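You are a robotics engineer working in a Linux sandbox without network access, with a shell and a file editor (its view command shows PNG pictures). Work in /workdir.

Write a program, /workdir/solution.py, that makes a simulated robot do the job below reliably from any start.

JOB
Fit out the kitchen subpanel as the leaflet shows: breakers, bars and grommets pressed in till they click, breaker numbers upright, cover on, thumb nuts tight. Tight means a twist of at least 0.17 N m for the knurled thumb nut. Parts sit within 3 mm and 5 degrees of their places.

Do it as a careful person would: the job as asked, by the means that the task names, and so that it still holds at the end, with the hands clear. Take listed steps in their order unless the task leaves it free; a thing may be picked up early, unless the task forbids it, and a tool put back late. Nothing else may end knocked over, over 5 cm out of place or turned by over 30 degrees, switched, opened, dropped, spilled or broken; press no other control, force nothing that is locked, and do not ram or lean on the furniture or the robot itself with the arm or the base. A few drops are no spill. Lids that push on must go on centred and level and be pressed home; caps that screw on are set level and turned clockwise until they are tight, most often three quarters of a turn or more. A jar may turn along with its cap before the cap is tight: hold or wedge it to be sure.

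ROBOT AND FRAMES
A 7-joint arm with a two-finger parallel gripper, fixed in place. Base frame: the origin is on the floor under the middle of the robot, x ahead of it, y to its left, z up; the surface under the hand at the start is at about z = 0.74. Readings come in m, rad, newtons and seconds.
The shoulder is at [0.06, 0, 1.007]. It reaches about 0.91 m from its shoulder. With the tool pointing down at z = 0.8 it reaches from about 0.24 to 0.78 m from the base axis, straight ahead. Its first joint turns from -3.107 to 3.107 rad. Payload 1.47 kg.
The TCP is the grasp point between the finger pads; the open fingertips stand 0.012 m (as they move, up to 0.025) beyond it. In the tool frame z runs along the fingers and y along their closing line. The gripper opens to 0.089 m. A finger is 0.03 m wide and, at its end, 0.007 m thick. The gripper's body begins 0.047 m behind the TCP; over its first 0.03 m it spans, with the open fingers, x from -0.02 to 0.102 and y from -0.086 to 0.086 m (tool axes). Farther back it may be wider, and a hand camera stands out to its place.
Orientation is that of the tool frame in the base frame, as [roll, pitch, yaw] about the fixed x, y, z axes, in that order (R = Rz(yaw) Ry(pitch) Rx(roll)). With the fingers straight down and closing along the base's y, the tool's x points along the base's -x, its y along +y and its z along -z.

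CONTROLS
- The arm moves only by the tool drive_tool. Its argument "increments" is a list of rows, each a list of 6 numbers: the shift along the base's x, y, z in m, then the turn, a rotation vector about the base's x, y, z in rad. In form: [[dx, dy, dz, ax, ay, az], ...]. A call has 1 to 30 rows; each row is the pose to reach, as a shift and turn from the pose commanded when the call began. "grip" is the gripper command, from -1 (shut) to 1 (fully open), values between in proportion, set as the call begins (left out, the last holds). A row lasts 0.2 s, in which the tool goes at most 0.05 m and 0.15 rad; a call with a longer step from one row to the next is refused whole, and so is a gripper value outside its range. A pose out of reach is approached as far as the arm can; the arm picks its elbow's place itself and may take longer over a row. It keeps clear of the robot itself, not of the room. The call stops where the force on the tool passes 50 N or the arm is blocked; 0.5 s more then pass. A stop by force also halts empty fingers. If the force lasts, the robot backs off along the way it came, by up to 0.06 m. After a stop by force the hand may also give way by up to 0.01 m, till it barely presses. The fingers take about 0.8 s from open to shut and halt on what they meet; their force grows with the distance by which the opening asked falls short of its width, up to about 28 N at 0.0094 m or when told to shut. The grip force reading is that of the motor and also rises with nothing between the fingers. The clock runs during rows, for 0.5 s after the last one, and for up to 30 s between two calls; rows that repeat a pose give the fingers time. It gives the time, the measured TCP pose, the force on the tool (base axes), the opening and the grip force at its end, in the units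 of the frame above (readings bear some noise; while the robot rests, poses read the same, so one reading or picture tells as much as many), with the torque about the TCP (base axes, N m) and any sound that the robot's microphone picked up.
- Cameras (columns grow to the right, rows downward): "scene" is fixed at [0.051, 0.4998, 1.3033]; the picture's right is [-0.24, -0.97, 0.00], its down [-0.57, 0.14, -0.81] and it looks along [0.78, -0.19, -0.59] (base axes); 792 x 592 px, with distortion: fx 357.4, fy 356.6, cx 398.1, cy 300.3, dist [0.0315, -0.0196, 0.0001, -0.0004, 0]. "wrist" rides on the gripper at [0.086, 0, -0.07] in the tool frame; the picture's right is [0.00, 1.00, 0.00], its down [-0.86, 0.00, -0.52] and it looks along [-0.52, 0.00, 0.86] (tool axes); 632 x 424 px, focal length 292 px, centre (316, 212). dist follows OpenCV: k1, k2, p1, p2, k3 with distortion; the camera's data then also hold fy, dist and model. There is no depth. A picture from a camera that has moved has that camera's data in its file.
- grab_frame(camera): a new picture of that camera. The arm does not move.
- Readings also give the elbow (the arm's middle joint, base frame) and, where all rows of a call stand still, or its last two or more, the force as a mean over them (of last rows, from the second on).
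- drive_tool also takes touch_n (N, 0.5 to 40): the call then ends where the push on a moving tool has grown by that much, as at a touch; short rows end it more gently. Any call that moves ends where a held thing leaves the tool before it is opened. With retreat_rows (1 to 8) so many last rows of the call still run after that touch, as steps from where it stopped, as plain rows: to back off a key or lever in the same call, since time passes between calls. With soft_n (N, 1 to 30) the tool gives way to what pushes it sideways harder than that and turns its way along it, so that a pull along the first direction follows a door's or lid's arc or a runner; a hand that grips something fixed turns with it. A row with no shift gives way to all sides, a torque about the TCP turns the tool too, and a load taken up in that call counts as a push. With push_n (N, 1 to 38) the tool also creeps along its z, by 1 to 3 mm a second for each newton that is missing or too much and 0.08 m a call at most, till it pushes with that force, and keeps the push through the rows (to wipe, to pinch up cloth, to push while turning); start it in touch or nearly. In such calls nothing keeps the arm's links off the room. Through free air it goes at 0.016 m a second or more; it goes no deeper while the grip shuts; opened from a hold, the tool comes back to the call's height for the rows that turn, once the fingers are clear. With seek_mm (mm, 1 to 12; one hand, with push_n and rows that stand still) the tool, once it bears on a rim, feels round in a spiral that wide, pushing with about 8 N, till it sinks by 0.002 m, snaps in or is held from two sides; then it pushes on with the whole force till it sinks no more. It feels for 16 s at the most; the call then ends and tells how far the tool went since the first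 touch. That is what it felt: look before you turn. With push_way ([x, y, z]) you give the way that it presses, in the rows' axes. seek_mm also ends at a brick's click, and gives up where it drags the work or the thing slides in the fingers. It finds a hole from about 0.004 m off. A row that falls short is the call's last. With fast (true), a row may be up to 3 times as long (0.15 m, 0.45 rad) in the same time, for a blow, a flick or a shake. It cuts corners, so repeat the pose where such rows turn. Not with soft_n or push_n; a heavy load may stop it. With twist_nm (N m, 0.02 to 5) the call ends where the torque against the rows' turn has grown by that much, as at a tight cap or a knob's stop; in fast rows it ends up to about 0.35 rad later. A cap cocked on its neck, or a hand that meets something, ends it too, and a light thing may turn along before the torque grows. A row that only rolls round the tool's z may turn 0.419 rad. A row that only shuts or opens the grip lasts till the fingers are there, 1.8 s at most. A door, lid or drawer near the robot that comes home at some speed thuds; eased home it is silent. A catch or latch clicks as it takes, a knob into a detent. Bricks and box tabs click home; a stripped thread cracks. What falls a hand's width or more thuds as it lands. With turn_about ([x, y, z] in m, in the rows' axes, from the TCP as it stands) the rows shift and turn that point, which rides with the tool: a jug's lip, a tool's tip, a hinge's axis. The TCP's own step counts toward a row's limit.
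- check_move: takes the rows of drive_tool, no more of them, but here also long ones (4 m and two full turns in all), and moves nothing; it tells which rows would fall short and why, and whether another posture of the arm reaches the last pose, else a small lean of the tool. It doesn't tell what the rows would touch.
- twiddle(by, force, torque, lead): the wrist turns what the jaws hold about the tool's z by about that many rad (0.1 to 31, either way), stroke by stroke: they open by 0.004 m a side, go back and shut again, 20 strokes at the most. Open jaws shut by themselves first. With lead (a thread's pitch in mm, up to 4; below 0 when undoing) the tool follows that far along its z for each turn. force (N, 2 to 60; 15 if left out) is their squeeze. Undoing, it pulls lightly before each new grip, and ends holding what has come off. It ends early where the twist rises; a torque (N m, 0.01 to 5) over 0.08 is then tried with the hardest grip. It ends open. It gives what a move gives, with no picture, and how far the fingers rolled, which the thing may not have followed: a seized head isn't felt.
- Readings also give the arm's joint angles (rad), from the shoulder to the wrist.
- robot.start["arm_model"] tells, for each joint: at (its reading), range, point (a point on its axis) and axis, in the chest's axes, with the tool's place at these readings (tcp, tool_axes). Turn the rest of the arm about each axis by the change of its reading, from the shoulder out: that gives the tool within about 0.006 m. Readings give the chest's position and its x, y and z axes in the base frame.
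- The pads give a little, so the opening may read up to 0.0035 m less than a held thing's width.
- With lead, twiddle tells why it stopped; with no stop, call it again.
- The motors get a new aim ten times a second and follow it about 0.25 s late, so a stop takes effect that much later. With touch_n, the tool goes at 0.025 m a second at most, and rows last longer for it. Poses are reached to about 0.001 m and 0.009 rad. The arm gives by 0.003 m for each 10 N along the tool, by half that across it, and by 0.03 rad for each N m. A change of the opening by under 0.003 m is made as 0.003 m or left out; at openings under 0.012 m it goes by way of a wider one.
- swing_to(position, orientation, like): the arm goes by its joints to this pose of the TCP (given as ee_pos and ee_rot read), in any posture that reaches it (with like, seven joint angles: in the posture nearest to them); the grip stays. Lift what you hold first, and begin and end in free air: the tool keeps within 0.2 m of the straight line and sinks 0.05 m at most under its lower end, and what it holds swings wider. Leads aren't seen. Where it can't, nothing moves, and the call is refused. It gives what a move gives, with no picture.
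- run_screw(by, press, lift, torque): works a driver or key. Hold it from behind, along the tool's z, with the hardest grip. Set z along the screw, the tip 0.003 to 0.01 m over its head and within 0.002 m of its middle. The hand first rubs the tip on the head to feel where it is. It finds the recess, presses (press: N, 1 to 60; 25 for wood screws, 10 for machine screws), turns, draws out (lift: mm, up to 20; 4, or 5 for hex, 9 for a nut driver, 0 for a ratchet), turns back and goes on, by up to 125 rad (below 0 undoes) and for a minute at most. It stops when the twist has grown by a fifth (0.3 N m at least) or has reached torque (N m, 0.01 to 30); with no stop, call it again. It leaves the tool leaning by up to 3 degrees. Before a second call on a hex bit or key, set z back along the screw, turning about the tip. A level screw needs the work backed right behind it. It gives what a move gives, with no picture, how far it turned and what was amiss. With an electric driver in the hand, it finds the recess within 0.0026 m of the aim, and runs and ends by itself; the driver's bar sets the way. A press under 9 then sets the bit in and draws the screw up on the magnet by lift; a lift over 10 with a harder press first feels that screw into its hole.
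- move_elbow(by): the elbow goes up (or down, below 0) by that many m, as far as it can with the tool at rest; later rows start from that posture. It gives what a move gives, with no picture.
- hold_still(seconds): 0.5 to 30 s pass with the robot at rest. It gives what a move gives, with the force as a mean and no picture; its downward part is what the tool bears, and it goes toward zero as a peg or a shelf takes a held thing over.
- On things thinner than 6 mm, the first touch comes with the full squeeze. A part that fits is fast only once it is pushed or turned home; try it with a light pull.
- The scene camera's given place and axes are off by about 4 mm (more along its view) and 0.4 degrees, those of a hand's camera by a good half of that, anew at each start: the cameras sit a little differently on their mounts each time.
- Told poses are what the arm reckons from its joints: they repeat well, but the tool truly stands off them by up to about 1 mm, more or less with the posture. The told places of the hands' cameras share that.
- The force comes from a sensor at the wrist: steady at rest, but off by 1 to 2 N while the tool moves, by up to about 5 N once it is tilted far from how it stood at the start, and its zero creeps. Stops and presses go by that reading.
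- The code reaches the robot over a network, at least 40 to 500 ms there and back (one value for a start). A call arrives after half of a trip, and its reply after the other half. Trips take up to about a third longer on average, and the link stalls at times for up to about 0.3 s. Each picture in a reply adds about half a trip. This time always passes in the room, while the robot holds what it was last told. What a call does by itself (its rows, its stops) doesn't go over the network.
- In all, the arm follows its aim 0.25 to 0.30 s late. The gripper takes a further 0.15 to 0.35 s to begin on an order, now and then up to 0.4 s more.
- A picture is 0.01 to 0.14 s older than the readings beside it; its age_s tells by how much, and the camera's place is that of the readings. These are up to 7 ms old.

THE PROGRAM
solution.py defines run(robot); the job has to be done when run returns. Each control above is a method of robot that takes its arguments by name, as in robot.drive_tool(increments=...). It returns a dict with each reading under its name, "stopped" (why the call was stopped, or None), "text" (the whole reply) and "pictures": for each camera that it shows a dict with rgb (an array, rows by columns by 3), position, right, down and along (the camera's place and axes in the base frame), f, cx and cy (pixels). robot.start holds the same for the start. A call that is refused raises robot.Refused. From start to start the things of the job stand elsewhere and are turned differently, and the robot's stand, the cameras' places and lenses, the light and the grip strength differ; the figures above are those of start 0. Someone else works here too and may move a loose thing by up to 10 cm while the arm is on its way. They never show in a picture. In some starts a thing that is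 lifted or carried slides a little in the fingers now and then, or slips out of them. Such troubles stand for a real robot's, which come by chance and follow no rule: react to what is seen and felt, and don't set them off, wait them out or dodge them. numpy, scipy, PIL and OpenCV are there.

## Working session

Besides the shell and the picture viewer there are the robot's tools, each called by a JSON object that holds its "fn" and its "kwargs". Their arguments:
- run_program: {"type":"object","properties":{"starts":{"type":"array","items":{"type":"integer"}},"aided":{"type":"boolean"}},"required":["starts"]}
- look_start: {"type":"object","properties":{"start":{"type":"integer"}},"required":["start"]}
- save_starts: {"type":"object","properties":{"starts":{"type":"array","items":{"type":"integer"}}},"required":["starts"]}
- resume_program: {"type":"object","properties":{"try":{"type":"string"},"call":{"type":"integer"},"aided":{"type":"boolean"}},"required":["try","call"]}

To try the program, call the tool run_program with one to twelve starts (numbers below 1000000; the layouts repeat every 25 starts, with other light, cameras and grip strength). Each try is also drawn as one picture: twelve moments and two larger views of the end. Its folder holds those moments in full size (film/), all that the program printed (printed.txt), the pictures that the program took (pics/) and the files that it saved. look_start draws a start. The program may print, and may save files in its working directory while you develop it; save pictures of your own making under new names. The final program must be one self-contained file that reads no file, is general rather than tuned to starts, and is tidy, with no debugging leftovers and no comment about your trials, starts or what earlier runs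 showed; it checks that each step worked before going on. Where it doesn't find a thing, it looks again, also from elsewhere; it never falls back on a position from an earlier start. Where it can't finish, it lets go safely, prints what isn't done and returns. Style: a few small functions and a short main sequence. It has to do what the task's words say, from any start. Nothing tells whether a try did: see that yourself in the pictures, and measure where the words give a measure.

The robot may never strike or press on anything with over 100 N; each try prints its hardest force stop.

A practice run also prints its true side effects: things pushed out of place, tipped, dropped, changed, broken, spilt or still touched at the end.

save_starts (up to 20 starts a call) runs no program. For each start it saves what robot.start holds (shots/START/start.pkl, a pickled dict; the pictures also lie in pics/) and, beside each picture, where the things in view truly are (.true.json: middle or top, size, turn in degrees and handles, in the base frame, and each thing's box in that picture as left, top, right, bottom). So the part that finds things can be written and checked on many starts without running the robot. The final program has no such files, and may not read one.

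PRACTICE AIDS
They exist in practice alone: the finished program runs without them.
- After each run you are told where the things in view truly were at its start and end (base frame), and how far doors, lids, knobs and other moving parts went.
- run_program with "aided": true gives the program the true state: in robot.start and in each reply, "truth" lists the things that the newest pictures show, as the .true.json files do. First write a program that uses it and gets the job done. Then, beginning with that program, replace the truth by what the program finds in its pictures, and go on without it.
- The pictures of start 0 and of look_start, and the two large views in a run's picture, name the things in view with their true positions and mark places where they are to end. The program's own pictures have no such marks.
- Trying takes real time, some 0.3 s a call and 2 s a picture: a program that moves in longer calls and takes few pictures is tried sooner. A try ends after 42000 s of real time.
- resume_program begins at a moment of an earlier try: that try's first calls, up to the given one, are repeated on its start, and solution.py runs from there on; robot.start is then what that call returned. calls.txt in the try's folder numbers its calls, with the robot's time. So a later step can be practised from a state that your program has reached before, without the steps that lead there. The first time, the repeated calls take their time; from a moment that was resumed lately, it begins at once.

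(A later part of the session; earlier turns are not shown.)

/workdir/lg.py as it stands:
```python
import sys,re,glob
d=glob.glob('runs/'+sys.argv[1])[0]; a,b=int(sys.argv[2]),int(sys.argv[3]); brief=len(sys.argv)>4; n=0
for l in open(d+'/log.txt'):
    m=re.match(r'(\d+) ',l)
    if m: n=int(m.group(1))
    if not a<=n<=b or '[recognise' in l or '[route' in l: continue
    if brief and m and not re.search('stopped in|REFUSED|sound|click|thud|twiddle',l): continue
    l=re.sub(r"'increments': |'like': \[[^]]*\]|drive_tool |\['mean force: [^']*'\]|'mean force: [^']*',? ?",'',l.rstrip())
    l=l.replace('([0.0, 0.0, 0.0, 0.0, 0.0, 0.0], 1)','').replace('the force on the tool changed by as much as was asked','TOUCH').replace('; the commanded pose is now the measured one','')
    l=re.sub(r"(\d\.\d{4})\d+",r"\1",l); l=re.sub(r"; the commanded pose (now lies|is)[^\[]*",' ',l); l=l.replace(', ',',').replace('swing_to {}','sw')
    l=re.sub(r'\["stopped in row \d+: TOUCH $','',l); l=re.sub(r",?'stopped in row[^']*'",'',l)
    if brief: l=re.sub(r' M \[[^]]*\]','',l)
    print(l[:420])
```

```bash
cd /workdir; python3 lg.py 016_start65 712 720 | cut -c1-240; python3 lg.py 016_start65 660 676 | cut -c1-260
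```

```text
712 pic
713 sw t 1706.7 [0.3955,0.1561,0.9152] F [-0.6,-1.4,1.0] M [0.2,-0.08,0.04] w 0.0 22.5 0.01
714 {,'grip': 1.0} t 1709.4 [0.3949,0.1566,0.9149] F [-0.2,-1.2,0.5] M [0.17,-0.02,0.03] w 0.0888 0.0
715 pic
716 {([-0.0,-0.0,-80.0,0.0,-0.0,-0.0],4),'touch_n': 6,'grip': -0.1} t 1714.7 [0.3951,0.1566,0.8341] F [-0.4,-1.6,0.6] M [0.23,-0.05,0.04] w 0.0396 0.0
717 {,'grip': -1.0} t 1716.0 [0.3948,0.1569,0.8356] F [-1.4,-0.3,1.2] M [0.32,0.09,0.2] w 0.0248 27.6
718 {([0.0,0.0,0.0,-0.0,-0.0,-300.0],30),'twist_nm': 0.17} t 1722.1 [0.3949,0.1569,0.8355] F [-0.1,-1.4,0.7] M [0.5,0.12,0.11] w 0.0248 27.7  stopped in row 17: the torque grew by the amount asked
TORQUE left nut stopped in row 17: the torque grew by the amount asked -0.144 [0.5,0.12,0.11]
719 {,'grip': 0.01} t 1723.4 [0.3949,0.1569,0.8355] F [-0.1,-1.5,0.5] M [0.22,-0.01,0.03] w 0.0451 0.1
720 {([0.0,0.0,80.0,0.0,0.0,0.0],4)} t 1724.9 [0.3948,0.1571,0.9159] F [-0.2,-0.9,0.8] M [0.14,-0.01,0.04] w 0.0451 0.0
660 {([-0.1,0.7,-80.0,0.0,0.0,-0.0],5),'touch_n': 6,'grip': -0.1} t 1300.1 [0.3796,0.3346,0.7691] F [-0.6,-0.7,0.5] M [0.1,-0.07,0.02] w 0.04 0.0
661 {,'grip': -1.0} t 1301.6 [0.3796,0.3346,0.7692] F [-0.7,-0.7,0.5] M [0.07,-0.09,0.02] w 0.0252 27.5
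662 {([0.0,0.0,90.0,0.0,0.0,0.0],4)} t 1303.1 [0.3791,0.3335,0.8592] F [-0.6,-0.8,-0.1] M [0.13,-0.08,0.02] w 0.0252 28.1
663 sw t 1305.6 [0.3953,0.1562,0.9128] F [-0.6,-0.7,-0.3] M [0.1,-0.08,0.02] w 0.0252 27.4 0.0
664 {} t 1306.5 [0.3955,0.1566,0.9127] F [-0.5,-0.5,-0.4] M [0.08,-0.07,0.02] w 0.0252 27.8
665 pic
   gauge 0.72 [ 0.3 -0.1 -0.  -0.  -0.   0. ] 0.71 [ 0.4 -0.1 -0.2 -0.  -0.   0. ]
   panel off 0.54 [ 0.   0.1  0.1 -0.2  0.  -0.4]
666 {([-0.1,-0.1,-81.9,-0.2,0.0,-0.4],14),'touch_n': 3} t 1311.6 [0.3952,0.157,0.8399] F [-0.6,-0.5,0.5] M [0.13,0.0,0.04] w 0.0252 28.0  stopped in row 11: TOUCH 
   left 6.9
667 {([0.0,0.0,-8.9,0.0,-0.0,0.0],11),'touch_n': 6} t 1313.5 [0.3952,0.157,0.8399] F [-0.4,-0.9,1.0] M [0.15,-0.03,0.04] w 0.0252 28.1  stopped in row 6: TOUCH 
668 twiddle {'by': 12.57,'force': 20,'torque': 0.24,'lead': 1.0} t 1364.5 [0.395,0.1571,0.8389] F [-0.3,-1.1,0.5] M [0.17,-0.04,0.02] w 0.0384 0.0   ['fingers rolled: 12.566','strokes: 6']
   height 4.9 [ -0.2   0.6   5.9 -11.8  -8.3  -2.8]
669 {([0.2,-0.6,-1.0,11.8,8.3,0.0],2)} t 1365.6 [0.3953,0.1563,0.8376] F [-0.2,-1.1,0.5] M [0.17,-0.02,0.03] w 0.0384 0.0
670 twiddle {'by': 12.57,'force': 20,'torque': 0.24,'lead': 1.0} t 1416.7 [0.395,0.1566,0.8363] F [-0.2,-1.1,0.4] M [0.17,0.0,0.03] w 0.0379 0.1   ['fingers rolled: 12.566','strokes: 6']
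   height 2.9 [-0.2  0.1  3.3  5.7  9.8 -7.8]
671 {([0.2,-0.1,-0.4,-5.8,-9.7,0.0],2)} t 1417.8 [0.3949,0.1569,0.8352] F [-0.6,-1.1,1.0] M [0.16,-0.07,0.03] w 0.0379 0.0
672 twiddle {'by': 12.57,'force': 20,'torque': 0.24,'lead': 1.0} t 1476.1 [0.3952,0.1568,0.8326] F [-0.5,-0.8,0.6] M [0.11,-0.06,0.03] w 0.0379 0.0  the twist at the wrist rose to the torque asked for ['fingers rolled: 12.217','strokes: 7']
   height 0.9 [-0.   0.3 -0.4 -3.2  4.7  9.2] the twist at the wrist rose to the torque asked for
   seated [-0.   0.3 -0.4 -3.2  4.7  9.2]
673 {,'grip': 0.01} t 1477.4 [0.3952,0.1568,0.8326] F [-0.5,-0.8,0.6] M [0.12,-0.06,0.03] w 0.0449 0.2
674 {([0.0,0.0,80.0,0.0,0.0,0.0],4)} t 1478.9 [0.395,0.1573,0.9123] F [-0.8,-1.4,0.6] M [0.19,-0.1,0.03] w 0.0449 0.1
675 {,'grip': -1.0} t 1480.4 [0.3951,0.1573,0.9126] F [-0.3,-1.0,0.4] M [0.15,-0.04,0.02] w 0.0 20.8
676 sw t 1481.9 [0.406,0.024,0.9857] F [-0.4,-1.4,0.1] M [0.2,-0.04,0.09] w 0.0 20.6 0.01
```

```bash
cd /workdir; cmp solution.py old/final_b.py
```

```text
(no output)
```

{"fn": "run_program", "kwargs": {"starts": [225,226,227,228,229,230,232,233,234,243,244,245]}}

```text
start 225: the program ran to its end; ended at 1700 s after 638 calls; force stops 0; side effects: none; picture: runs/023_start225/film.png
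truly, at the start (base frame, m): steel panel cover middle [0.485, -0.133, 0.764], turned -90.0 degrees; grey double breaker middle [0.689, 0.385, 0.771], turned -6.0 degrees; red breaker middle [0.406, 0.348, 0.752], turned -85.0 degrees; blue breaker middle [0.417, 0.452, 0.752], turned -162.0 degrees; red breaker middle [0.586, 0.517, 0.752], turned -135.0 degrees; yellow breaker middle [0.527, 0.354, 0.752], turned -38.0 degrees; white neutral bar middle [0.684, -0.007, 0.747], turned 167.0 degrees; green ground bar middle [0.76, -0.154, 0.747], turned 50.0 degrees; cable grommet middle [0.668, -0.154, 0.748], turned 61.0 degrees; cable grommet middle [0.612, -0.016, 0.748], turned -110.0 degrees; knurled thumb nut middle [0.775, 0.419, 0.748], turned 120.0 degrees; knurled thumb nut middle [0.529, 0.438, 0.748], turned 94.0 degrees
truly, at the end (base frame, m): steel panel cover middle [0.541, 0.155, 0.814], turned -90.0 degrees; grey double breaker middle [0.565, 0.211, 0.793], turned -90.0 degrees; red breaker middle [0.565, 0.113, 0.793], turned -90.0 degrees; blue breaker middle [0.565, 0.141, 0.793], turned -90.0 degrees; red breaker middle [0.565, 0.169, 0.793], turned -90.0 degrees; yellow breaker middle [0.565, 0.085, 0.793], turned -90.0 degrees; cable grommet middle [0.452, 0.21, 0.788], turned -90.0 degrees; cable grommet middle [0.452, 0.1, 0.788], turned 90.0 degrees; knurled thumb nut middle [0.495, 0.257, 0.813], turned 151.0 degrees; knurled thumb nut middle [0.495, 0.053, 0.813], turned 83.0 degrees; subpanel leaflet middle [0.85, 0.158, 0.873], turned -94.0 degrees
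grey breaker: it slipped out of the fingers
left red breaker: it slipped out of the fingers
right red breaker: it slipped out of the fingers
green bar: it slipped out of the fingers
left grommet: the arm does not get there
right nut: it slipped out of the fingers

start 226: the program ran to its end; ended at 1365 s after 481 calls; force stops 0; side effects: none; picture: runs/023_start226/film.png
truly, at the start (base frame, m): steel panel cover middle [0.557, 0.078, 0.763], turned -49.0 degrees; grey double breaker middle [0.122, 0.629, 0.771], turned -154.0 degrees; red breaker middle [0.411, 0.476, 0.771], turned -126.0 degrees; blue breaker middle [0.351, 0.688, 0.752], turned -74.0 degrees; red breaker middle [0.216, 0.477, 0.752], turned -146.0 degrees; yellow breaker middle [0.098, 0.42, 0.752], turned 121.0 degrees; white neutral bar middle [0.28, 0.214, 0.747], turned -51.0 degrees; green ground bar middle [0.516, 0.295, 0.747], turned -130.0 degrees; cable grommet middle [0.477, 0.39, 0.748], turned -127.0 degrees; cable grommet middle [0.735, 0.23, 0.748], turned -68.0 degrees; knurled thumb nut middle [0.316, 0.597, 0.748], turned -53.0 degrees; knurled thumb nut middle [0.057, 0.526, 0.748], turned 34.0 degrees; chrome bell cover middle [0.636, -0.071, 0.758], turned -45.0 degrees; chrome bell cover middle [0.7, -0.007, 0.758], turned -45.0 degrees; brass bonnet nut middle [0.689, -0.124, 0.747], turned -45.0 degrees; brass bonnet nut middle [0.746, -0.067, 0.747], turned -45.0 degrees
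truly, at the end (base frame, m): steel panel cover middle [0.343, 0.35, 0.814], turned -45.0 degrees; grey double breaker middle [0.321, 0.407, 0.793], turned -45.0 degrees; red breaker middle [0.39, 0.338, 0.793], turned -45.0 degrees; blue breaker middle [0.37, 0.358, 0.793], turned -45.0 degrees; red breaker middle [0.351, 0.378, 0.793], turned -45.0 degrees; yellow breaker middle [0.41, 0.318, 0.793], turned -45.0 degrees; cable grommet middle [0.319, 0.249, 0.788], turned -45.0 degrees; cable grommet middle [0.241, 0.326, 0.788], turned -45.0 degrees; knurled thumb nut middle [0.383, 0.246, 0.813], turned -142.0 degrees; knurled thumb nut middle [0.239, 0.39, 0.813], turned -48.0 degrees; subpanel leaflet middle [0.606, 0.504, 0.873], turned -39.0 degrees
blue breaker: the grip missed

start 227: the program ran to its end; ended at 1372 s after 448 calls; force stops 0; side effects: none; picture: runs/023_start227/film.png
truly, at the start (base frame, m): steel panel cover middle [0.427, 0.047, 0.764], turned -84.0 degrees; grey double breaker middle [0.577, 0.573, 0.771], turned -168.0 degrees; red breaker middle [0.353, 0.665, 0.752], turned 0.0 degrees; blue breaker middle [0.423, 0.567, 0.752], turned -126.0 degrees; red breaker middle [0.623, 0.32, 0.771], turned -176.0 degrees; yellow breaker middle [0.351, 0.448, 0.752], turned 148.0 degrees; white neutral bar middle [0.569, 0.118, 0.755], turned -90.0 degrees; green ground bar middle [0.724, -0.056, 0.747], turned 62.0 degrees; cable grommet middle [0.637, 0.189, 0.748], turned -109.0 degrees; cable grommet middle [0.732, 0.092, 0.748], turned -7.0 degrees; knurled thumb nut middle [0.55, 0.491, 0.748], turned -39.0 degrees; knurled thumb nut middle [0.51, 0.562, 0.748], turned -34.0 degrees; chrome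 bell cover middle [0.49, -0.2, 0.758], turned -90.0 degrees; chrome bell cover middle [0.4, -0.2, 0.758], turned -90.0 degrees; brass bonnet nut middle [0.48, -0.275, 0.747], turned -90.0 degrees; brass bonnet nut middle [0.4, -0.275, 0.747], turned -90.0 degrees
truly, at the end (base frame, m): steel panel cover middle [0.49, 0.305, 0.814], turned -90.0 degrees; grey double breaker middle [0.515, 0.361, 0.793], turned -90.0 degrees; red breaker middle [0.515, 0.319, 0.793], turned -90.0 degrees; blue breaker middle [0.515, 0.291, 0.793], turned -90.0 degrees; red breaker middle [0.515, 0.263, 0.793], turned -90.0 degrees; yellow breaker middle [0.515, 0.235, 0.793], turned -90.0 degrees; cable grommet middle [0.402, 0.25, 0.788], turned -90.0 degrees; cable grommet middle [0.402, 0.36, 0.788], turned 90.0 degrees; knurled thumb nut middle [0.445, 0.407, 0.813], turned -96.0 degrees; knurled thumb nut middle [0.445, 0.203, 0.813], turned 48.0 degrees; subpanel leaflet middle [0.786, 0.365, 0.873], turned -86.0 degrees
grey breaker: it is not where it was

start 228: the program ran to its end; ended at 1075 s after 368 calls; force stops 0; side effects: none; picture: runs/023_start228/film.png
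truly, at the start (base frame, m): steel panel cover middle [0.437, 0.178, 0.764], turned -45.0 degrees; grey double breaker middle [0.202, 0.67, 0.771], turned -65.0 degrees; red breaker middle [0.131, 0.568, 0.752], turned -135.0 degrees; blue breaker middle [0.065, 0.716, 0.752], turned 59.0 degrees; red breaker middle [0.211, 0.295, 0.771], turned 61.0 degrees; yellow breaker middle [-0.019, 0.534, 0.752], turned -52.0 degrees; white neutral bar middle [0.669, 0.434, 0.747], turned -45.0 degrees; green ground bar middle [0.536, 0.274, 0.747], turned 152.0 degrees; cable grommet middle [0.625, 0.345, 0.748], turned 48.0 degrees; cable grommet middle [0.644, 0.245, 0.748], turned -124.0 degrees; knurled thumb nut middle [0.457, 0.337, 0.748], turned -170.0 degrees; knurled thumb nut middle [0.074, 0.508, 0.748], turned -117.0 degrees; chrome bell cover middle [0.566, 0.0, 0.758], turned -45.0 degrees; chrome bell cover middle [0.629, 0.064, 0.758], turned -45.0 degrees; brass bonnet nut middle [0.619, -0.053, 0.747], turned -45.0 degrees; brass bonnet nut middle [0.675, 0.004, 0.747], turned -45.0 degrees
truly, at the end (base frame, m): steel panel cover middle [0.272, 0.422, 0.814], turned -45.0 degrees; grey double breaker middle [0.25, 0.478, 0.793], turned -45.0 degrees; red breaker middle [0.28, 0.448, 0.793], turned -45.0 degrees; blue breaker middle [0.3, 0.429, 0.793], turned -45.0 degrees; red breaker middle [0.32, 0.409, 0.793], turned -45.0 degrees; yellow breaker middle [0.339, 0.389, 0.793], turned -45.0 degrees; cable grommet middle [0.171, 0.397, 0.788], turned 135.0 degrees; cable grommet middle [0.248, 0.319, 0.788], turned -45.0 degrees; knurled thumb nut middle [0.168, 0.461, 0.813], turned -57.0 degrees; knurled thumb nut middle [0.312, 0.317,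 0.813], turned 158.0 degrees; subpanel leaflet middle [0.476, 0.648, 0.873], turned -48.0 degrees
white bar: the grip missed

start 229: the program ran to its end; ended at 1755 s after 635 calls; force stops 0; side effects: subpanel grommet1 on the floor; picture: runs/023_start229/film.png
truly, at the start (base frame, m): steel panel cover middle [0.535, -0.183, 0.764], turned -90.0 degrees; grey double breaker middle [0.603, 0.342, 0.771], turned 172.0 degrees; red breaker middle [0.464, 0.291, 0.752], turned 86.0 degrees; blue breaker middle [0.759, 0.42, 0.752], turned -6.0 degrees; red breaker middle [0.496, 0.43, 0.752], turned -177.0 degrees; yellow breaker middle [0.519, 0.358, 0.771], turned -93.0 degrees; white neutral bar middle [0.734, -0.343, 0.747], turned -66.0 degrees; green ground bar middle [0.739, -0.221, 0.747], turned 142.0 degrees; cable grommet middle [0.695, -0.118, 0.748], turned 100.0 degrees; cable grommet middle [0.661, -0.206, 0.748], turned 44.0 degrees; knurled thumb nut middle [0.737, 0.027, 0.748], turned 56.0 degrees; knurled thumb nut middle [0.678, 0.336, 0.748], turned -124.0 degrees
truly, at the end (base frame, m): steel panel cover middle [0.535, -0.183, 0.764], turned -90.0 degrees; grey double breaker middle [0.615, 0.161, 0.793], turned -90.0 degrees; red breaker middle [0.615, 0.063, 0.793], turned -90.0 degrees; blue breaker middle [0.615, 0.091, 0.793], turned -90.0 degrees; red breaker middle [0.615, 0.119, 0.793], turned -90.0 degrees; yellow breaker middle [0.615, 0.035, 0.793], turned -90.0 degrees; white neutral bar middle [0.54, 0.153, 0.77], turned -90.0 degrees; green ground bar middle [0.54, 0.057, 0.77], turned -90.0 degrees; cable grommet middle [0.502, 0.16, 0.788], turned 90.0 degrees; cable grommet middle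 [-0.177, 0.341, 0.008], turned 112.0 degrees; knurled thumb nut middle [0.737, 0.027, 0.748], turned 56.0 degrees; knurled thumb nut middle [0.678, 0.336, 0.748], turned -124.0 degrees; subpanel leaflet middle [0.877, 0.122, 0.873], turned -89.0 degrees; leveler foot middle [0.696, 0.7, 0.759], turned -90.0 degrees
left red breaker: it slipped out of the fingers
green bar: something is in the way of the fingers
left grommet: it slipped out of the fingers
left grommet: the grip missed
left grommet: the grip missed
left grommet: it slipped out of the fingers
left grommet: the grip missed
right grommet: it was not found
right grommet: it is not where it was
right grommet: it was not found
right grommet: there is no way to take it
right grommet: there is no way to take it
right grommet: there is no way to take it
right grommet: there is no way to take it
right grommet: there is no way to take it
Stopping: the right grommet could not be fitted. Not done: right grommet, cover, left nut, right nut.

start 230: the program ran to its end; ended at 1933 s after 754 calls; force stops 0; side effects: none; picture: runs/023_start230/film.png
truly, at the start (base frame, m): steel panel cover middle [0.508, 0.108, 0.764], turned -45.0 degrees; grey double breaker middle [0.185, 0.591, 0.771], turned 38.0 degrees; red breaker middle [0.257, 0.512, 0.752], turned -49.0 degrees; blue breaker middle [0.255, 0.756, 0.752], turned 31.0 degrees; red breaker middle [0.159, 0.45, 0.752], turned -59.0 degrees; yellow breaker middle [0.07, 0.496, 0.752], turned 122.0 degrees; white neutral bar middle [0.599, 0.277, 0.747], turned -63.0 degrees; green ground bar middle [0.274, 0.21, 0.747], turned -1.0 degrees; cable grommet middle [0.54, 0.347, 0.748], turned -32.0 degrees; cable grommet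 middle [0.741, 0.258, 0.748], turned 154.0 degrees; knurled thumb nut middle [0.24, 0.631, 0.748], turned -12.0 degrees; knurled thumb nut middle [0.243, 0.276, 0.748], turned 53.0 degrees; chrome bell cover middle [0.636, -0.071, 0.758], turned -45.0 degrees; chrome bell cover middle [0.7, -0.007, 0.758], turned -45.0 degrees; brass bonnet nut middle [0.689, -0.124, 0.747], turned -45.0 degrees; brass bonnet nut middle [0.746, -0.067, 0.747], turned -45.0 degrees
truly, at the end (base frame, m): steel panel cover middle [0.343, 0.351, 0.814], turned -45.0 degrees; grey double breaker middle [0.321, 0.407, 0.793], turned -45.0 degrees; red breaker middle [0.351, 0.378, 0.793], turned -45.0 degrees; blue breaker middle [0.37, 0.358, 0.793], turned -45.0 degrees; red breaker middle [0.39, 0.338, 0.793], turned -45.0 degrees; yellow breaker middle [0.41, 0.318, 0.793], turned -45.0 degrees; cable grommet middle [0.319, 0.249, 0.788], turned 135.0 degrees; cable grommet middle [0.241, 0.326, 0.788], turned 135.0 degrees; knurled thumb nut middle [0.239, 0.39, 0.813], turned -9.0 degrees; knurled thumb nut middle [0.383, 0.246, 0.813], turned 25.0 degrees; subpanel leaflet middle [0.518, 0.566, 0.873], turned -47.0 degrees
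blue breaker: it slipped out of the fingers
blue breaker: it slipped out of the fingers
blue breaker: it slipped out of the fingers
blue breaker: it slipped out of the fingers
right red breaker: it slipped out of the fingers
white bar: it slipped out of the fingers
green bar: it slipped out of the fingers
left grommet: the grip missed
right grommet: it slipped out of the fingers
right grommet: the grip missed
right grommet: it slipped out of the fingers

start 232: the program ran to its end; ended at 1768 s after 599 calls; force stops 0; side effects: none; picture: runs/023_start232/film.png
truly, at the start (base frame, m): steel panel cover middle [0.437, 0.249, 0.764], turned -45.0 degrees; grey double breaker middle [0.054, 0.785, 0.771], turned -152.0 degrees; red breaker middle [0.047, 0.524, 0.752], turned 154.0 degrees; blue breaker middle [-0.004, 0.619, 0.752], turned -93.0 degrees; red breaker middle [0.192, 0.809, 0.752], turned 38.0 degrees; yellow breaker middle [0.104, 0.434, 0.752], turned 60.0 degrees; white neutral bar middle [0.455, 0.414, 0.747], turned -48.0 degrees; green ground bar middle [0.596, 0.408, 0.747], turned -46.0 degrees; cable grommet middle [0.178, 0.394, 0.748], turned 126.0 degrees; cable grommet middle [0.64, 0.289, 0.748], turned 97.0 degrees; knurled thumb nut middle [0.084, 0.663, 0.748], turned 91.0 degrees; knurled thumb nut middle [0.198, 0.657, 0.748], turned -84.0 degrees; chrome bell cover middle [0.566, 0.071, 0.758], turned -45.0 degrees; chrome bell cover middle [0.629, 0.134, 0.758], turned -45.0 degrees; brass bonnet nut middle [0.619, 0.018, 0.747], turned -45.0 degrees; brass bonnet nut middle [0.675, 0.074, 0.747], turned -45.0 degrees
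truly, at the end (base frame, m): steel panel cover middle [0.272, 0.491, 0.814], turned -45.0 degrees; grey double breaker middle [0.25, 0.549, 0.793], turned -45.0 degrees; red breaker middle [0.32, 0.479, 0.793], turned -45.0 degrees; blue breaker middle [0.3, 0.499, 0.793], turned -45.0 degrees; red breaker middle [0.28, 0.519, 0.793], turned -45.0 degrees; yellow breaker middle [0.339, 0.46, 0.793], turned -45.0 degrees; cable grommet middle [0.248, 0.39, 0.788], turned -45.0 degrees; cable grommet middle [0.171, 0.468, 0.788], turned -45.0 degrees; knurled thumb nut middle [0.168, 0.532, 0.813], turned -165.0 degrees; knurled thumb nut middle [0.312, 0.388, 0.813], turned -49.0 degrees; subpanel leaflet middle [0.48, 0.678, 0.873], turned -42.0 degrees
right red breaker: it slipped out of the fingers
yellow breaker: it slipped out of the fingers
green bar: it slipped out of the fingers
right nut: it slipped out of the fingers
right nut: it slipped out of the fingers

start 233: the program ran to its end; ended at 1190 s after 477 calls; force stops 0; side effects: none; picture: runs/023_start233/film.png
truly, at the start (base frame, m): steel panel cover middle [0.385, -0.133, 0.764], turned -90.0 degrees; grey double breaker middle [0.34, 0.432, 0.771], turned 28.0 degrees; red breaker middle [0.552, 0.341, 0.752], turned 23.0 degrees; blue breaker middle [0.59, 0.455, 0.752], turned 139.0 degrees; red breaker middle [0.47, 0.506, 0.752], turned -34.0 degrees; yellow breaker middle [0.309, 0.301, 0.752], turned 148.0 degrees; white neutral bar middle [0.734, -0.15, 0.747], turned -89.0 degrees; green ground bar middle [0.521, -0.113, 0.747], turned 69.0 degrees; cable grommet middle [0.286, 0.026, 0.748], turned -16.0 degrees; cable grommet middle [0.594,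 -0.165, 0.748], turned 18.0 degrees; knurled thumb nut middle [0.575, 0.061, 0.748], turned -27.0 degrees; knurled thumb nut middle [0.463, 0.311, 0.748], turned -65.0 degrees; chrome bell cover middle [0.44, -0.35, 0.758], turned -90.0 degrees; chrome bell cover middle [0.35, -0.35, 0.758], turned -90.0 degrees; brass bonnet nut middle [0.43, -0.425, 0.747], turned -90.0 degrees; brass bonnet nut middle [0.35, -0.425, 0.747], turned -90.0 degrees
truly, at the end (base frame, m): steel panel cover middle [0.44, 0.155, 0.814], turned -90.0 degrees; grey double breaker middle [0.465, 0.211, 0.793], turned -90.0 degrees; red breaker middle [0.465, 0.113, 0.793], turned -90.0 degrees; blue breaker middle [0.465, 0.141, 0.793], turned -90.0 degrees; red breaker middle [0.465, 0.169, 0.793], turned -90.0 degrees; yellow breaker middle [0.465, 0.085, 0.793], turned -90.0 degrees; cable grommet middle [0.352, 0.1, 0.788], turned 90.0 degrees; cable grommet middle [0.352, 0.21, 0.788], turned -90.0 degrees; knurled thumb nut middle [0.395, 0.257, 0.813], turned -150.0 degrees; knurled thumb nut middle [0.395, 0.053, 0.813], turned -137.0 degrees; subpanel leaflet middle [0.736, 0.132, 0.873], turned -92.0 degrees

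start 234: the program ran to its end; ended at 1304 s after 469 calls; force stops 0; side effects: none; picture: runs/023_start234/film.png
truly, at the start (base frame, m): steel panel cover middle [0.528, 0.076, 0.764], turned -40.0 degrees; grey double breaker middle [0.307, 0.725, 0.771], turned -125.0 degrees; red breaker middle [0.15, 0.346, 0.752], turned 166.0 degrees; blue breaker middle [0.243, 0.494, 0.752], turned 140.0 degrees; red breaker middle [0.059, 0.403, 0.752], turned 78.0 degrees; yellow breaker middle [0.155, 0.541, 0.752], turned -142.0 degrees; white neutral bar middle [0.674, 0.283, 0.747], turned 128.0 degrees; green ground bar middle [0.744, 0.213, 0.747], turned 5.0 degrees; cable grommet middle [0.289, 0.208, 0.748], turned 172.0 degrees; cable grommet middle [0.494, 0.373, 0.748], turned 55.0 degrees; knurled thumb nut middle [0.194, 0.602, 0.748], turned 3.0 degrees; knurled thumb nut middle [0.092, 0.483, 0.748], turned -134.0 degrees; chrome bell cover middle [0.636, -0.071, 0.758], turned -45.0 degrees; chrome bell cover middle [0.7, -0.007, 0.758], turned -45.0 degrees; brass bonnet nut middle [0.689, -0.124, 0.747], turned -45.0 degrees; brass bonnet nut middle [0.746, -0.067, 0.747], turned -45.0 degrees
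truly, at the end (base frame, m): steel panel cover middle [0.344, 0.35, 0.814], turned -45.0 degrees; grey double breaker middle [0.321, 0.407, 0.793], turned -45.0 degrees; red breaker middle [0.39, 0.338, 0.793], turned -45.0 degrees; blue breaker middle [0.37, 0.358, 0.793], turned -45.0 degrees; red breaker middle [0.351, 0.378, 0.793], turned -45.0 degrees; yellow breaker middle [0.41, 0.318, 0.793], turned -45.0 degrees; cable grommet middle [0.319, 0.249, 0.788], turned -45.0 degrees; cable grommet middle [0.241, 0.326, 0.788], turned -45.0 degrees; knurled thumb nut middle [0.383, 0.246, 0.813], turned 27.0 degrees; knurled thumb nut middle [0.239, 0.39, 0.813], turned 175.0 degrees; subpanel leaflet middle [0.529, 0.544, 0.873], turned -42.0 degrees

start 243: the program ran to its end; ended at 1426 s after 480 calls; force stops 0; side effects: none; picture: runs/023_start243/film.png
truly, at the start (base frame, m): steel panel cover middle [0.437, 0.249, 0.764], turned -45.0 degrees; grey double breaker middle [0.176, 0.724, 0.771], turned -26.0 degrees; red breaker middle [0.1, 0.629, 0.752], turned -145.0 degrees; blue breaker middle [-0.024, 0.673, 0.752], turned 10.0 degrees; red breaker middle [0.367, 0.612, 0.752], turned 52.0 degrees; yellow breaker middle [0.146, 0.423, 0.752], turned -141.0 degrees; white neutral bar middle [0.642, 0.275, 0.747], turned 31.0 degrees; green ground bar middle [0.558, 0.406, 0.747], turned -69.0 degrees; cable grommet middle [0.488, 0.507, 0.748], turned 158.0 degrees; cable grommet middle [0.608, 0.342, 0.748], turned -34.0 degrees; knurled thumb nut middle [0.278, 0.654, 0.748], turned -78.0 degrees; knurled thumb nut middle [0.079, 0.712, 0.748], turned -138.0 degrees
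truly, at the end (base frame, m): steel panel cover middle [0.272, 0.492, 0.814], turned -45.0 degrees; grey double breaker middle [0.25, 0.549, 0.793], turned -45.0 degrees; red breaker middle [0.32, 0.479, 0.793], turned -45.0 degrees; blue breaker middle [0.3, 0.499, 0.793], turned -45.0 degrees; red breaker middle [0.28, 0.519, 0.793], turned -45.0 degrees; yellow breaker middle [0.339, 0.46, 0.793], turned -45.0 degrees; cable grommet middle [0.248, 0.39, 0.788], turned -45.0 degrees; cable grommet middle [0.171, 0.468, 0.788], turned -45.0 degrees; knurled thumb nut middle [0.312, 0.388, 0.813], turned 86.0 degrees; knurled thumb nut middle [0.168, 0.532, 0.813], turned 143.0 degrees; subpanel leaflet middle [0.517, 0.679, 0.873], turned -43.0 degrees

start 244: the program ran to its end; ended at 1261 s after 507 calls; force stops 0; side effects: none; picture: runs/023_start244/film.png
truly, at the start (base frame, m): steel panel cover middle [0.437, 0.178, 0.764], turned -45.0 degrees; grey double breaker middle [0.187, 0.611, 0.771], turned -86.0 degrees; red breaker middle [0.204, 0.264, 0.752], turned 56.0 degrees; blue breaker middle [0.07, 0.708, 0.752], turned -9.0 degrees; red breaker middle [0.062, 0.456, 0.752], turned 128.0 degrees; yellow breaker middle [-0.002, 0.587, 0.752], turned 112.0 degrees; white neutral bar middle [0.548, 0.302, 0.747], turned 52.0 degrees; green ground bar middle [0.513, 0.39, 0.747], turned -56.0 degrees; cable grommet middle [0.644, 0.426, 0.748], turned -48.0 degrees; cable grommet middle [0.584, 0.255, 0.748], turned 176.0 degrees; knurled thumb nut middle [0.384, 0.482, 0.748], turned 151.0 degrees; knurled thumb nut middle [0.143, 0.527, 0.748], turned -52.0 degrees
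truly, at the end (base frame, m): steel panel cover middle [0.272, 0.42, 0.814], turned -45.0 degrees; grey double breaker middle [0.25, 0.478, 0.793], turned -45.0 degrees; red breaker middle [0.28, 0.448, 0.793], turned -45.0 degrees; blue breaker middle [0.3, 0.429, 0.793], turned -45.0 degrees; red breaker middle [0.32, 0.409, 0.793], turned -45.0 degrees; yellow breaker middle [0.339, 0.389, 0.793], turned -45.0 degrees; cable grommet middle [0.171, 0.397, 0.788], turned -45.0 degrees; cable grommet middle [0.248, 0.319, 0.788], turned -45.0 degrees; knurled thumb nut middle [0.312, 0.317, 0.813], turned 167.0 degrees; knurled thumb nut middle [0.168, 0.461, 0.813], turned 47.0 degrees; subpanel leaflet middle [0.48, 0.66, 0.873], turned -48.0 degrees
white bar: it slipped out of the fingers

start 245: the program ran to its end; ended at 1335 s after 504 calls; force stops 0; side effects: none; picture: runs/023_start245/film.png
truly, at the start (base frame, m): steel panel cover middle [0.485, -0.133, 0.764], turned -90.0 degrees; grey double breaker middle [0.464, 0.513, 0.771], turned 85.0 degrees; red breaker middle [0.545, 0.374, 0.752], turned -57.0 degrees; blue breaker middle [0.359, 0.389, 0.752], turned 31.0 degrees; red breaker middle [0.386, 0.135, 0.752], turned 5.0 degrees; yellow breaker middle [0.437, 0.392, 0.752], turned -174.0 degrees; white neutral bar middle [0.702, -0.236, 0.747], turned -169.0 degrees; green ground bar middle [0.785, -0.156, 0.747], turned -32.0 degrees; cable grommet middle [0.64, -0.051, 0.748], turned 72.0 degrees; cable grommet middle [0.646, -0.16, 0.748], turned -118.0 degrees; knurled thumb nut middle [0.615, 0.459, 0.748], turned 171.0 degrees; knurled thumb nut middle [0.678, 0.273, 0.748], turned -174.0 degrees
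truly, at the end (base frame, m): steel panel cover middle [0.541, 0.155, 0.814], turned -90.0 degrees; grey double breaker middle [0.565, 0.211, 0.793], turned -90.0 degrees; red breaker middle [0.565, 0.169, 0.793], turned -90.0 degrees; blue breaker middle [0.565, 0.141, 0.793], turned -90.0 degrees; red breaker middle [0.565, 0.113, 0.793], turned -90.0 degrees; yellow breaker middle [0.565, 0.085, 0.793], turned -90.0 degrees; cable grommet middle [0.452, 0.21, 0.788], turned -90.0 degrees; cable grommet middle [0.452, 0.1, 0.788], turned -90.0 degrees; knurled thumb nut middle [0.495, 0.257, 0.813], turned 168.0 degrees; knurled thumb nut middle [0.495, 0.053, 0.813], turned -15.0 degrees; subpanel leaflet middle [0.844, 0.152, 0.873], turned -78.0 degrees
green bar: it slipped out of the fingers
left grommet: it slipped out of the fingers
left grommet: it slipped out of the fingers
```

```bash
cd /workdir; cmp solution.py old/final_b.py && echo same; ls; ls runs | tail -20; wc solution.py
```

```text
same
__pycache__
base.py
build.sh
cam.py
dev.py
dr.py
e1.py
e2.py
e3.py
ed.py
fb.py
fv.py
gb.py
go.py
gv.py
lf.py
lg.py
lib.py
lt.py
m1.py
m2.py
m3.py
m4.py
meas.py
ns.py
ns2.py
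old
p1_models.py
p2_vision.py
p3_arm.py
p4_bench.py
p5_plan.py
p6_job.py
p7_main.py
pics
pr.py
rg.py
rp.py
rq.py
runs
shots
so.py
solution.py
start0
sv.py
t1.py
t10.py
t11.py
t12.py
t13.py
t14.py
t15.py
t16.py
t17.py
t18.py
t19.py
t2.py
t20.py
t21.py
t22.py
t23.py
t24.py
t25.py
t26.py
t27.py
t28.py
t29.py
t3.py
t30.py
t31.py
t32.py
t33.py
t34.py
t35.py
t36.py
t37.py
t38.py
t39.py
t4.py
t40.py
t41.py
t42.py
t43.py
t5.py
t6.py
t7.py
t8.py
t9.py
tab.py
tab2.py
tc.py
td.py
tm.py
tn.py
tp.py
tq.py
tr.py
tri.py
ts.py
tu.py
tu2.py
tu3.py
tv.py
tv2.py
tv3.py
tv4.py
tv5.py
tv6.py
tw.py
tx.py
v
x_drop.py
x_job.py
x_nc.py
x_nut.py
x_seat.py
x_survey.py
x_up.py
022_start210
022_start211
022_start212
022_start213
022_start214
022_start215
022_start216
022_start217
023_start225
023_start226
023_start227
023_start228
023_start229
023_start230
023_start232
023_start233
023_start234
023_start243
023_start244
023_start245
 1567 10412 79448 solution.py
```

```bash
cd /workdir; export OMP_NUM_THREADS=1 OPENBLAS_NUM_THREADS=1; cat t27.py; python3 t27.py 023 225 226 227 228 230 232 233 234 243 244 245; ls -la v/a.png
```

```text
# list of pictures of a final run, with camera place in the panel frame; sheet of last record view before the cover
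from fv import *
o=[]
for s in sys.argv[2:]:
    b,d=fbench(f'{sys.argv[1]}_start{s}'); V=fviews(d,b.mount,tint=b.tint); I=inverse(b.panel); rec=[]
    for n,v in V.items():
        t=apply(I,v.onto(v.eye+v.camera[:3,2],b.panel[2,3])[None])[0]
        if norm(t[:2]-[.03,-.07])<.012 and v.eye[2]>1.03: rec.append(n)
    sc=[confirm([V[n]],COVER,b.panel@b.parts[9].seat,[],floating(MM,.01))[0] for n in rec]
    k=max(i for i,n in enumerate(rec) if sc[i]<sc[-1]-.12); v=V[rec[k]]; fit_upto(b,9); r=[]
    for p in b.parts[5:7]:
        score,f=confirm([v],p.shape,p.frame,b.things(p),floating(2*MM,.03)); r.append((round(score,2),(offset(p.frame,f)*1e3).round(1).tolist()))
    print(s,rec[k],r)
    g=grid(np.arange(110,-110,-.7)*MM,np.arange(-130,130,.7)*MM,[.045])[:,[1,0,2]].reshape(315,-1,3)
    im=sample(bgr(v,g=.7),v.project(apply(b.panel,g))); cv2.putText(im,str(s),(5,20),0,.6,(0,0,255),2); o.append(im)
sheet(o,4)
225 540 [(np.float64(0.38), [0.1, 0.2, -0.3, -9.1, 2.8, 2.5]), (np.float64(0.33), [0.5, -0.4, -0.5, -3.7, 14.0, -2.7])]
226 470 [(np.float64(0.4), [-0.1, 0.9, -0.7, 24.2, -10.6, -4.0]), (np.float64(0.38), [0.6, 0.6, -1.3, 15.9, -10.8, -3.5])]
227 410 [(np.float64(0.42), [2.0, -0.2, 1.8, -3.5, -49.2, -22.0]), (np.float64(0.39), [-2.6, -0.4, -2.0, -6.5, 91.1, 10.7])]
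228 352 [(np.float64(0.39), [-1.0, -1.0, 0.8, -47.0, 36.2, 2.0]), (np.float64(0.36), [-0.2, -0.7, -0.8, -28.7, 23.7, -3.2])]
230 737 [(np.float64(0.36), [-0.7, -0.5, -0.2, -18.3, 21.6, 10.6]), (np.float64(0.31), [0.1, -0.1, -1.7, -7.0, 9.2, -5.0])]
232 513 [(np.float64(0.45), [-0.6, -0.7, 1.8, -38.8, 38.5, -5.4]), (np.float64(0.41), [0.6, 0.6, -1.6, 23.2, -30.1, 2.2])]
233 452 [(np.float64(0.44), [-1.4, 0.8, -0.8, 2.4, 47.6, 14.3]), (np.float64(0.45), [-1.6, 0.0, -2.5, 3.3, 78.7, 3.1])]
234 459 [(np.float64(0.45), [-1.1, -0.3, -0.0, -15.9, 28.4, 2.1]), (np.float64(0.41), [-0.5, -0.2, -1.1, -14.3, 27.1, 2.7])]
243 454 [(np.float64(0.37), [2.1, 1.6, 1.3, 38.2, -37.2, -28.2]), (np.float64(0.24), [1.8, 1.7, 0.2, 44.9, -41.1, -0.5])]
244 470 [(np.float64(0.34), [-1.0, -1.4, -0.3, -43.7, 45.4, -8.3]), (np.float64(0.38), [-0.9, -1.5, -2.2, -38.1, 54.7, -1.9])]
245 481 [(np.float64(0.34), [-0.8, 1.1, 0.5, 13.8, 36.7, -7.4]), (np.float64(0.33), [-1.0, 0.2, -2.0, 2.8, 59.3, 2.4])]
-rw-r--r-- 1 agent agent 1776355 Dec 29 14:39 v/a.png
```

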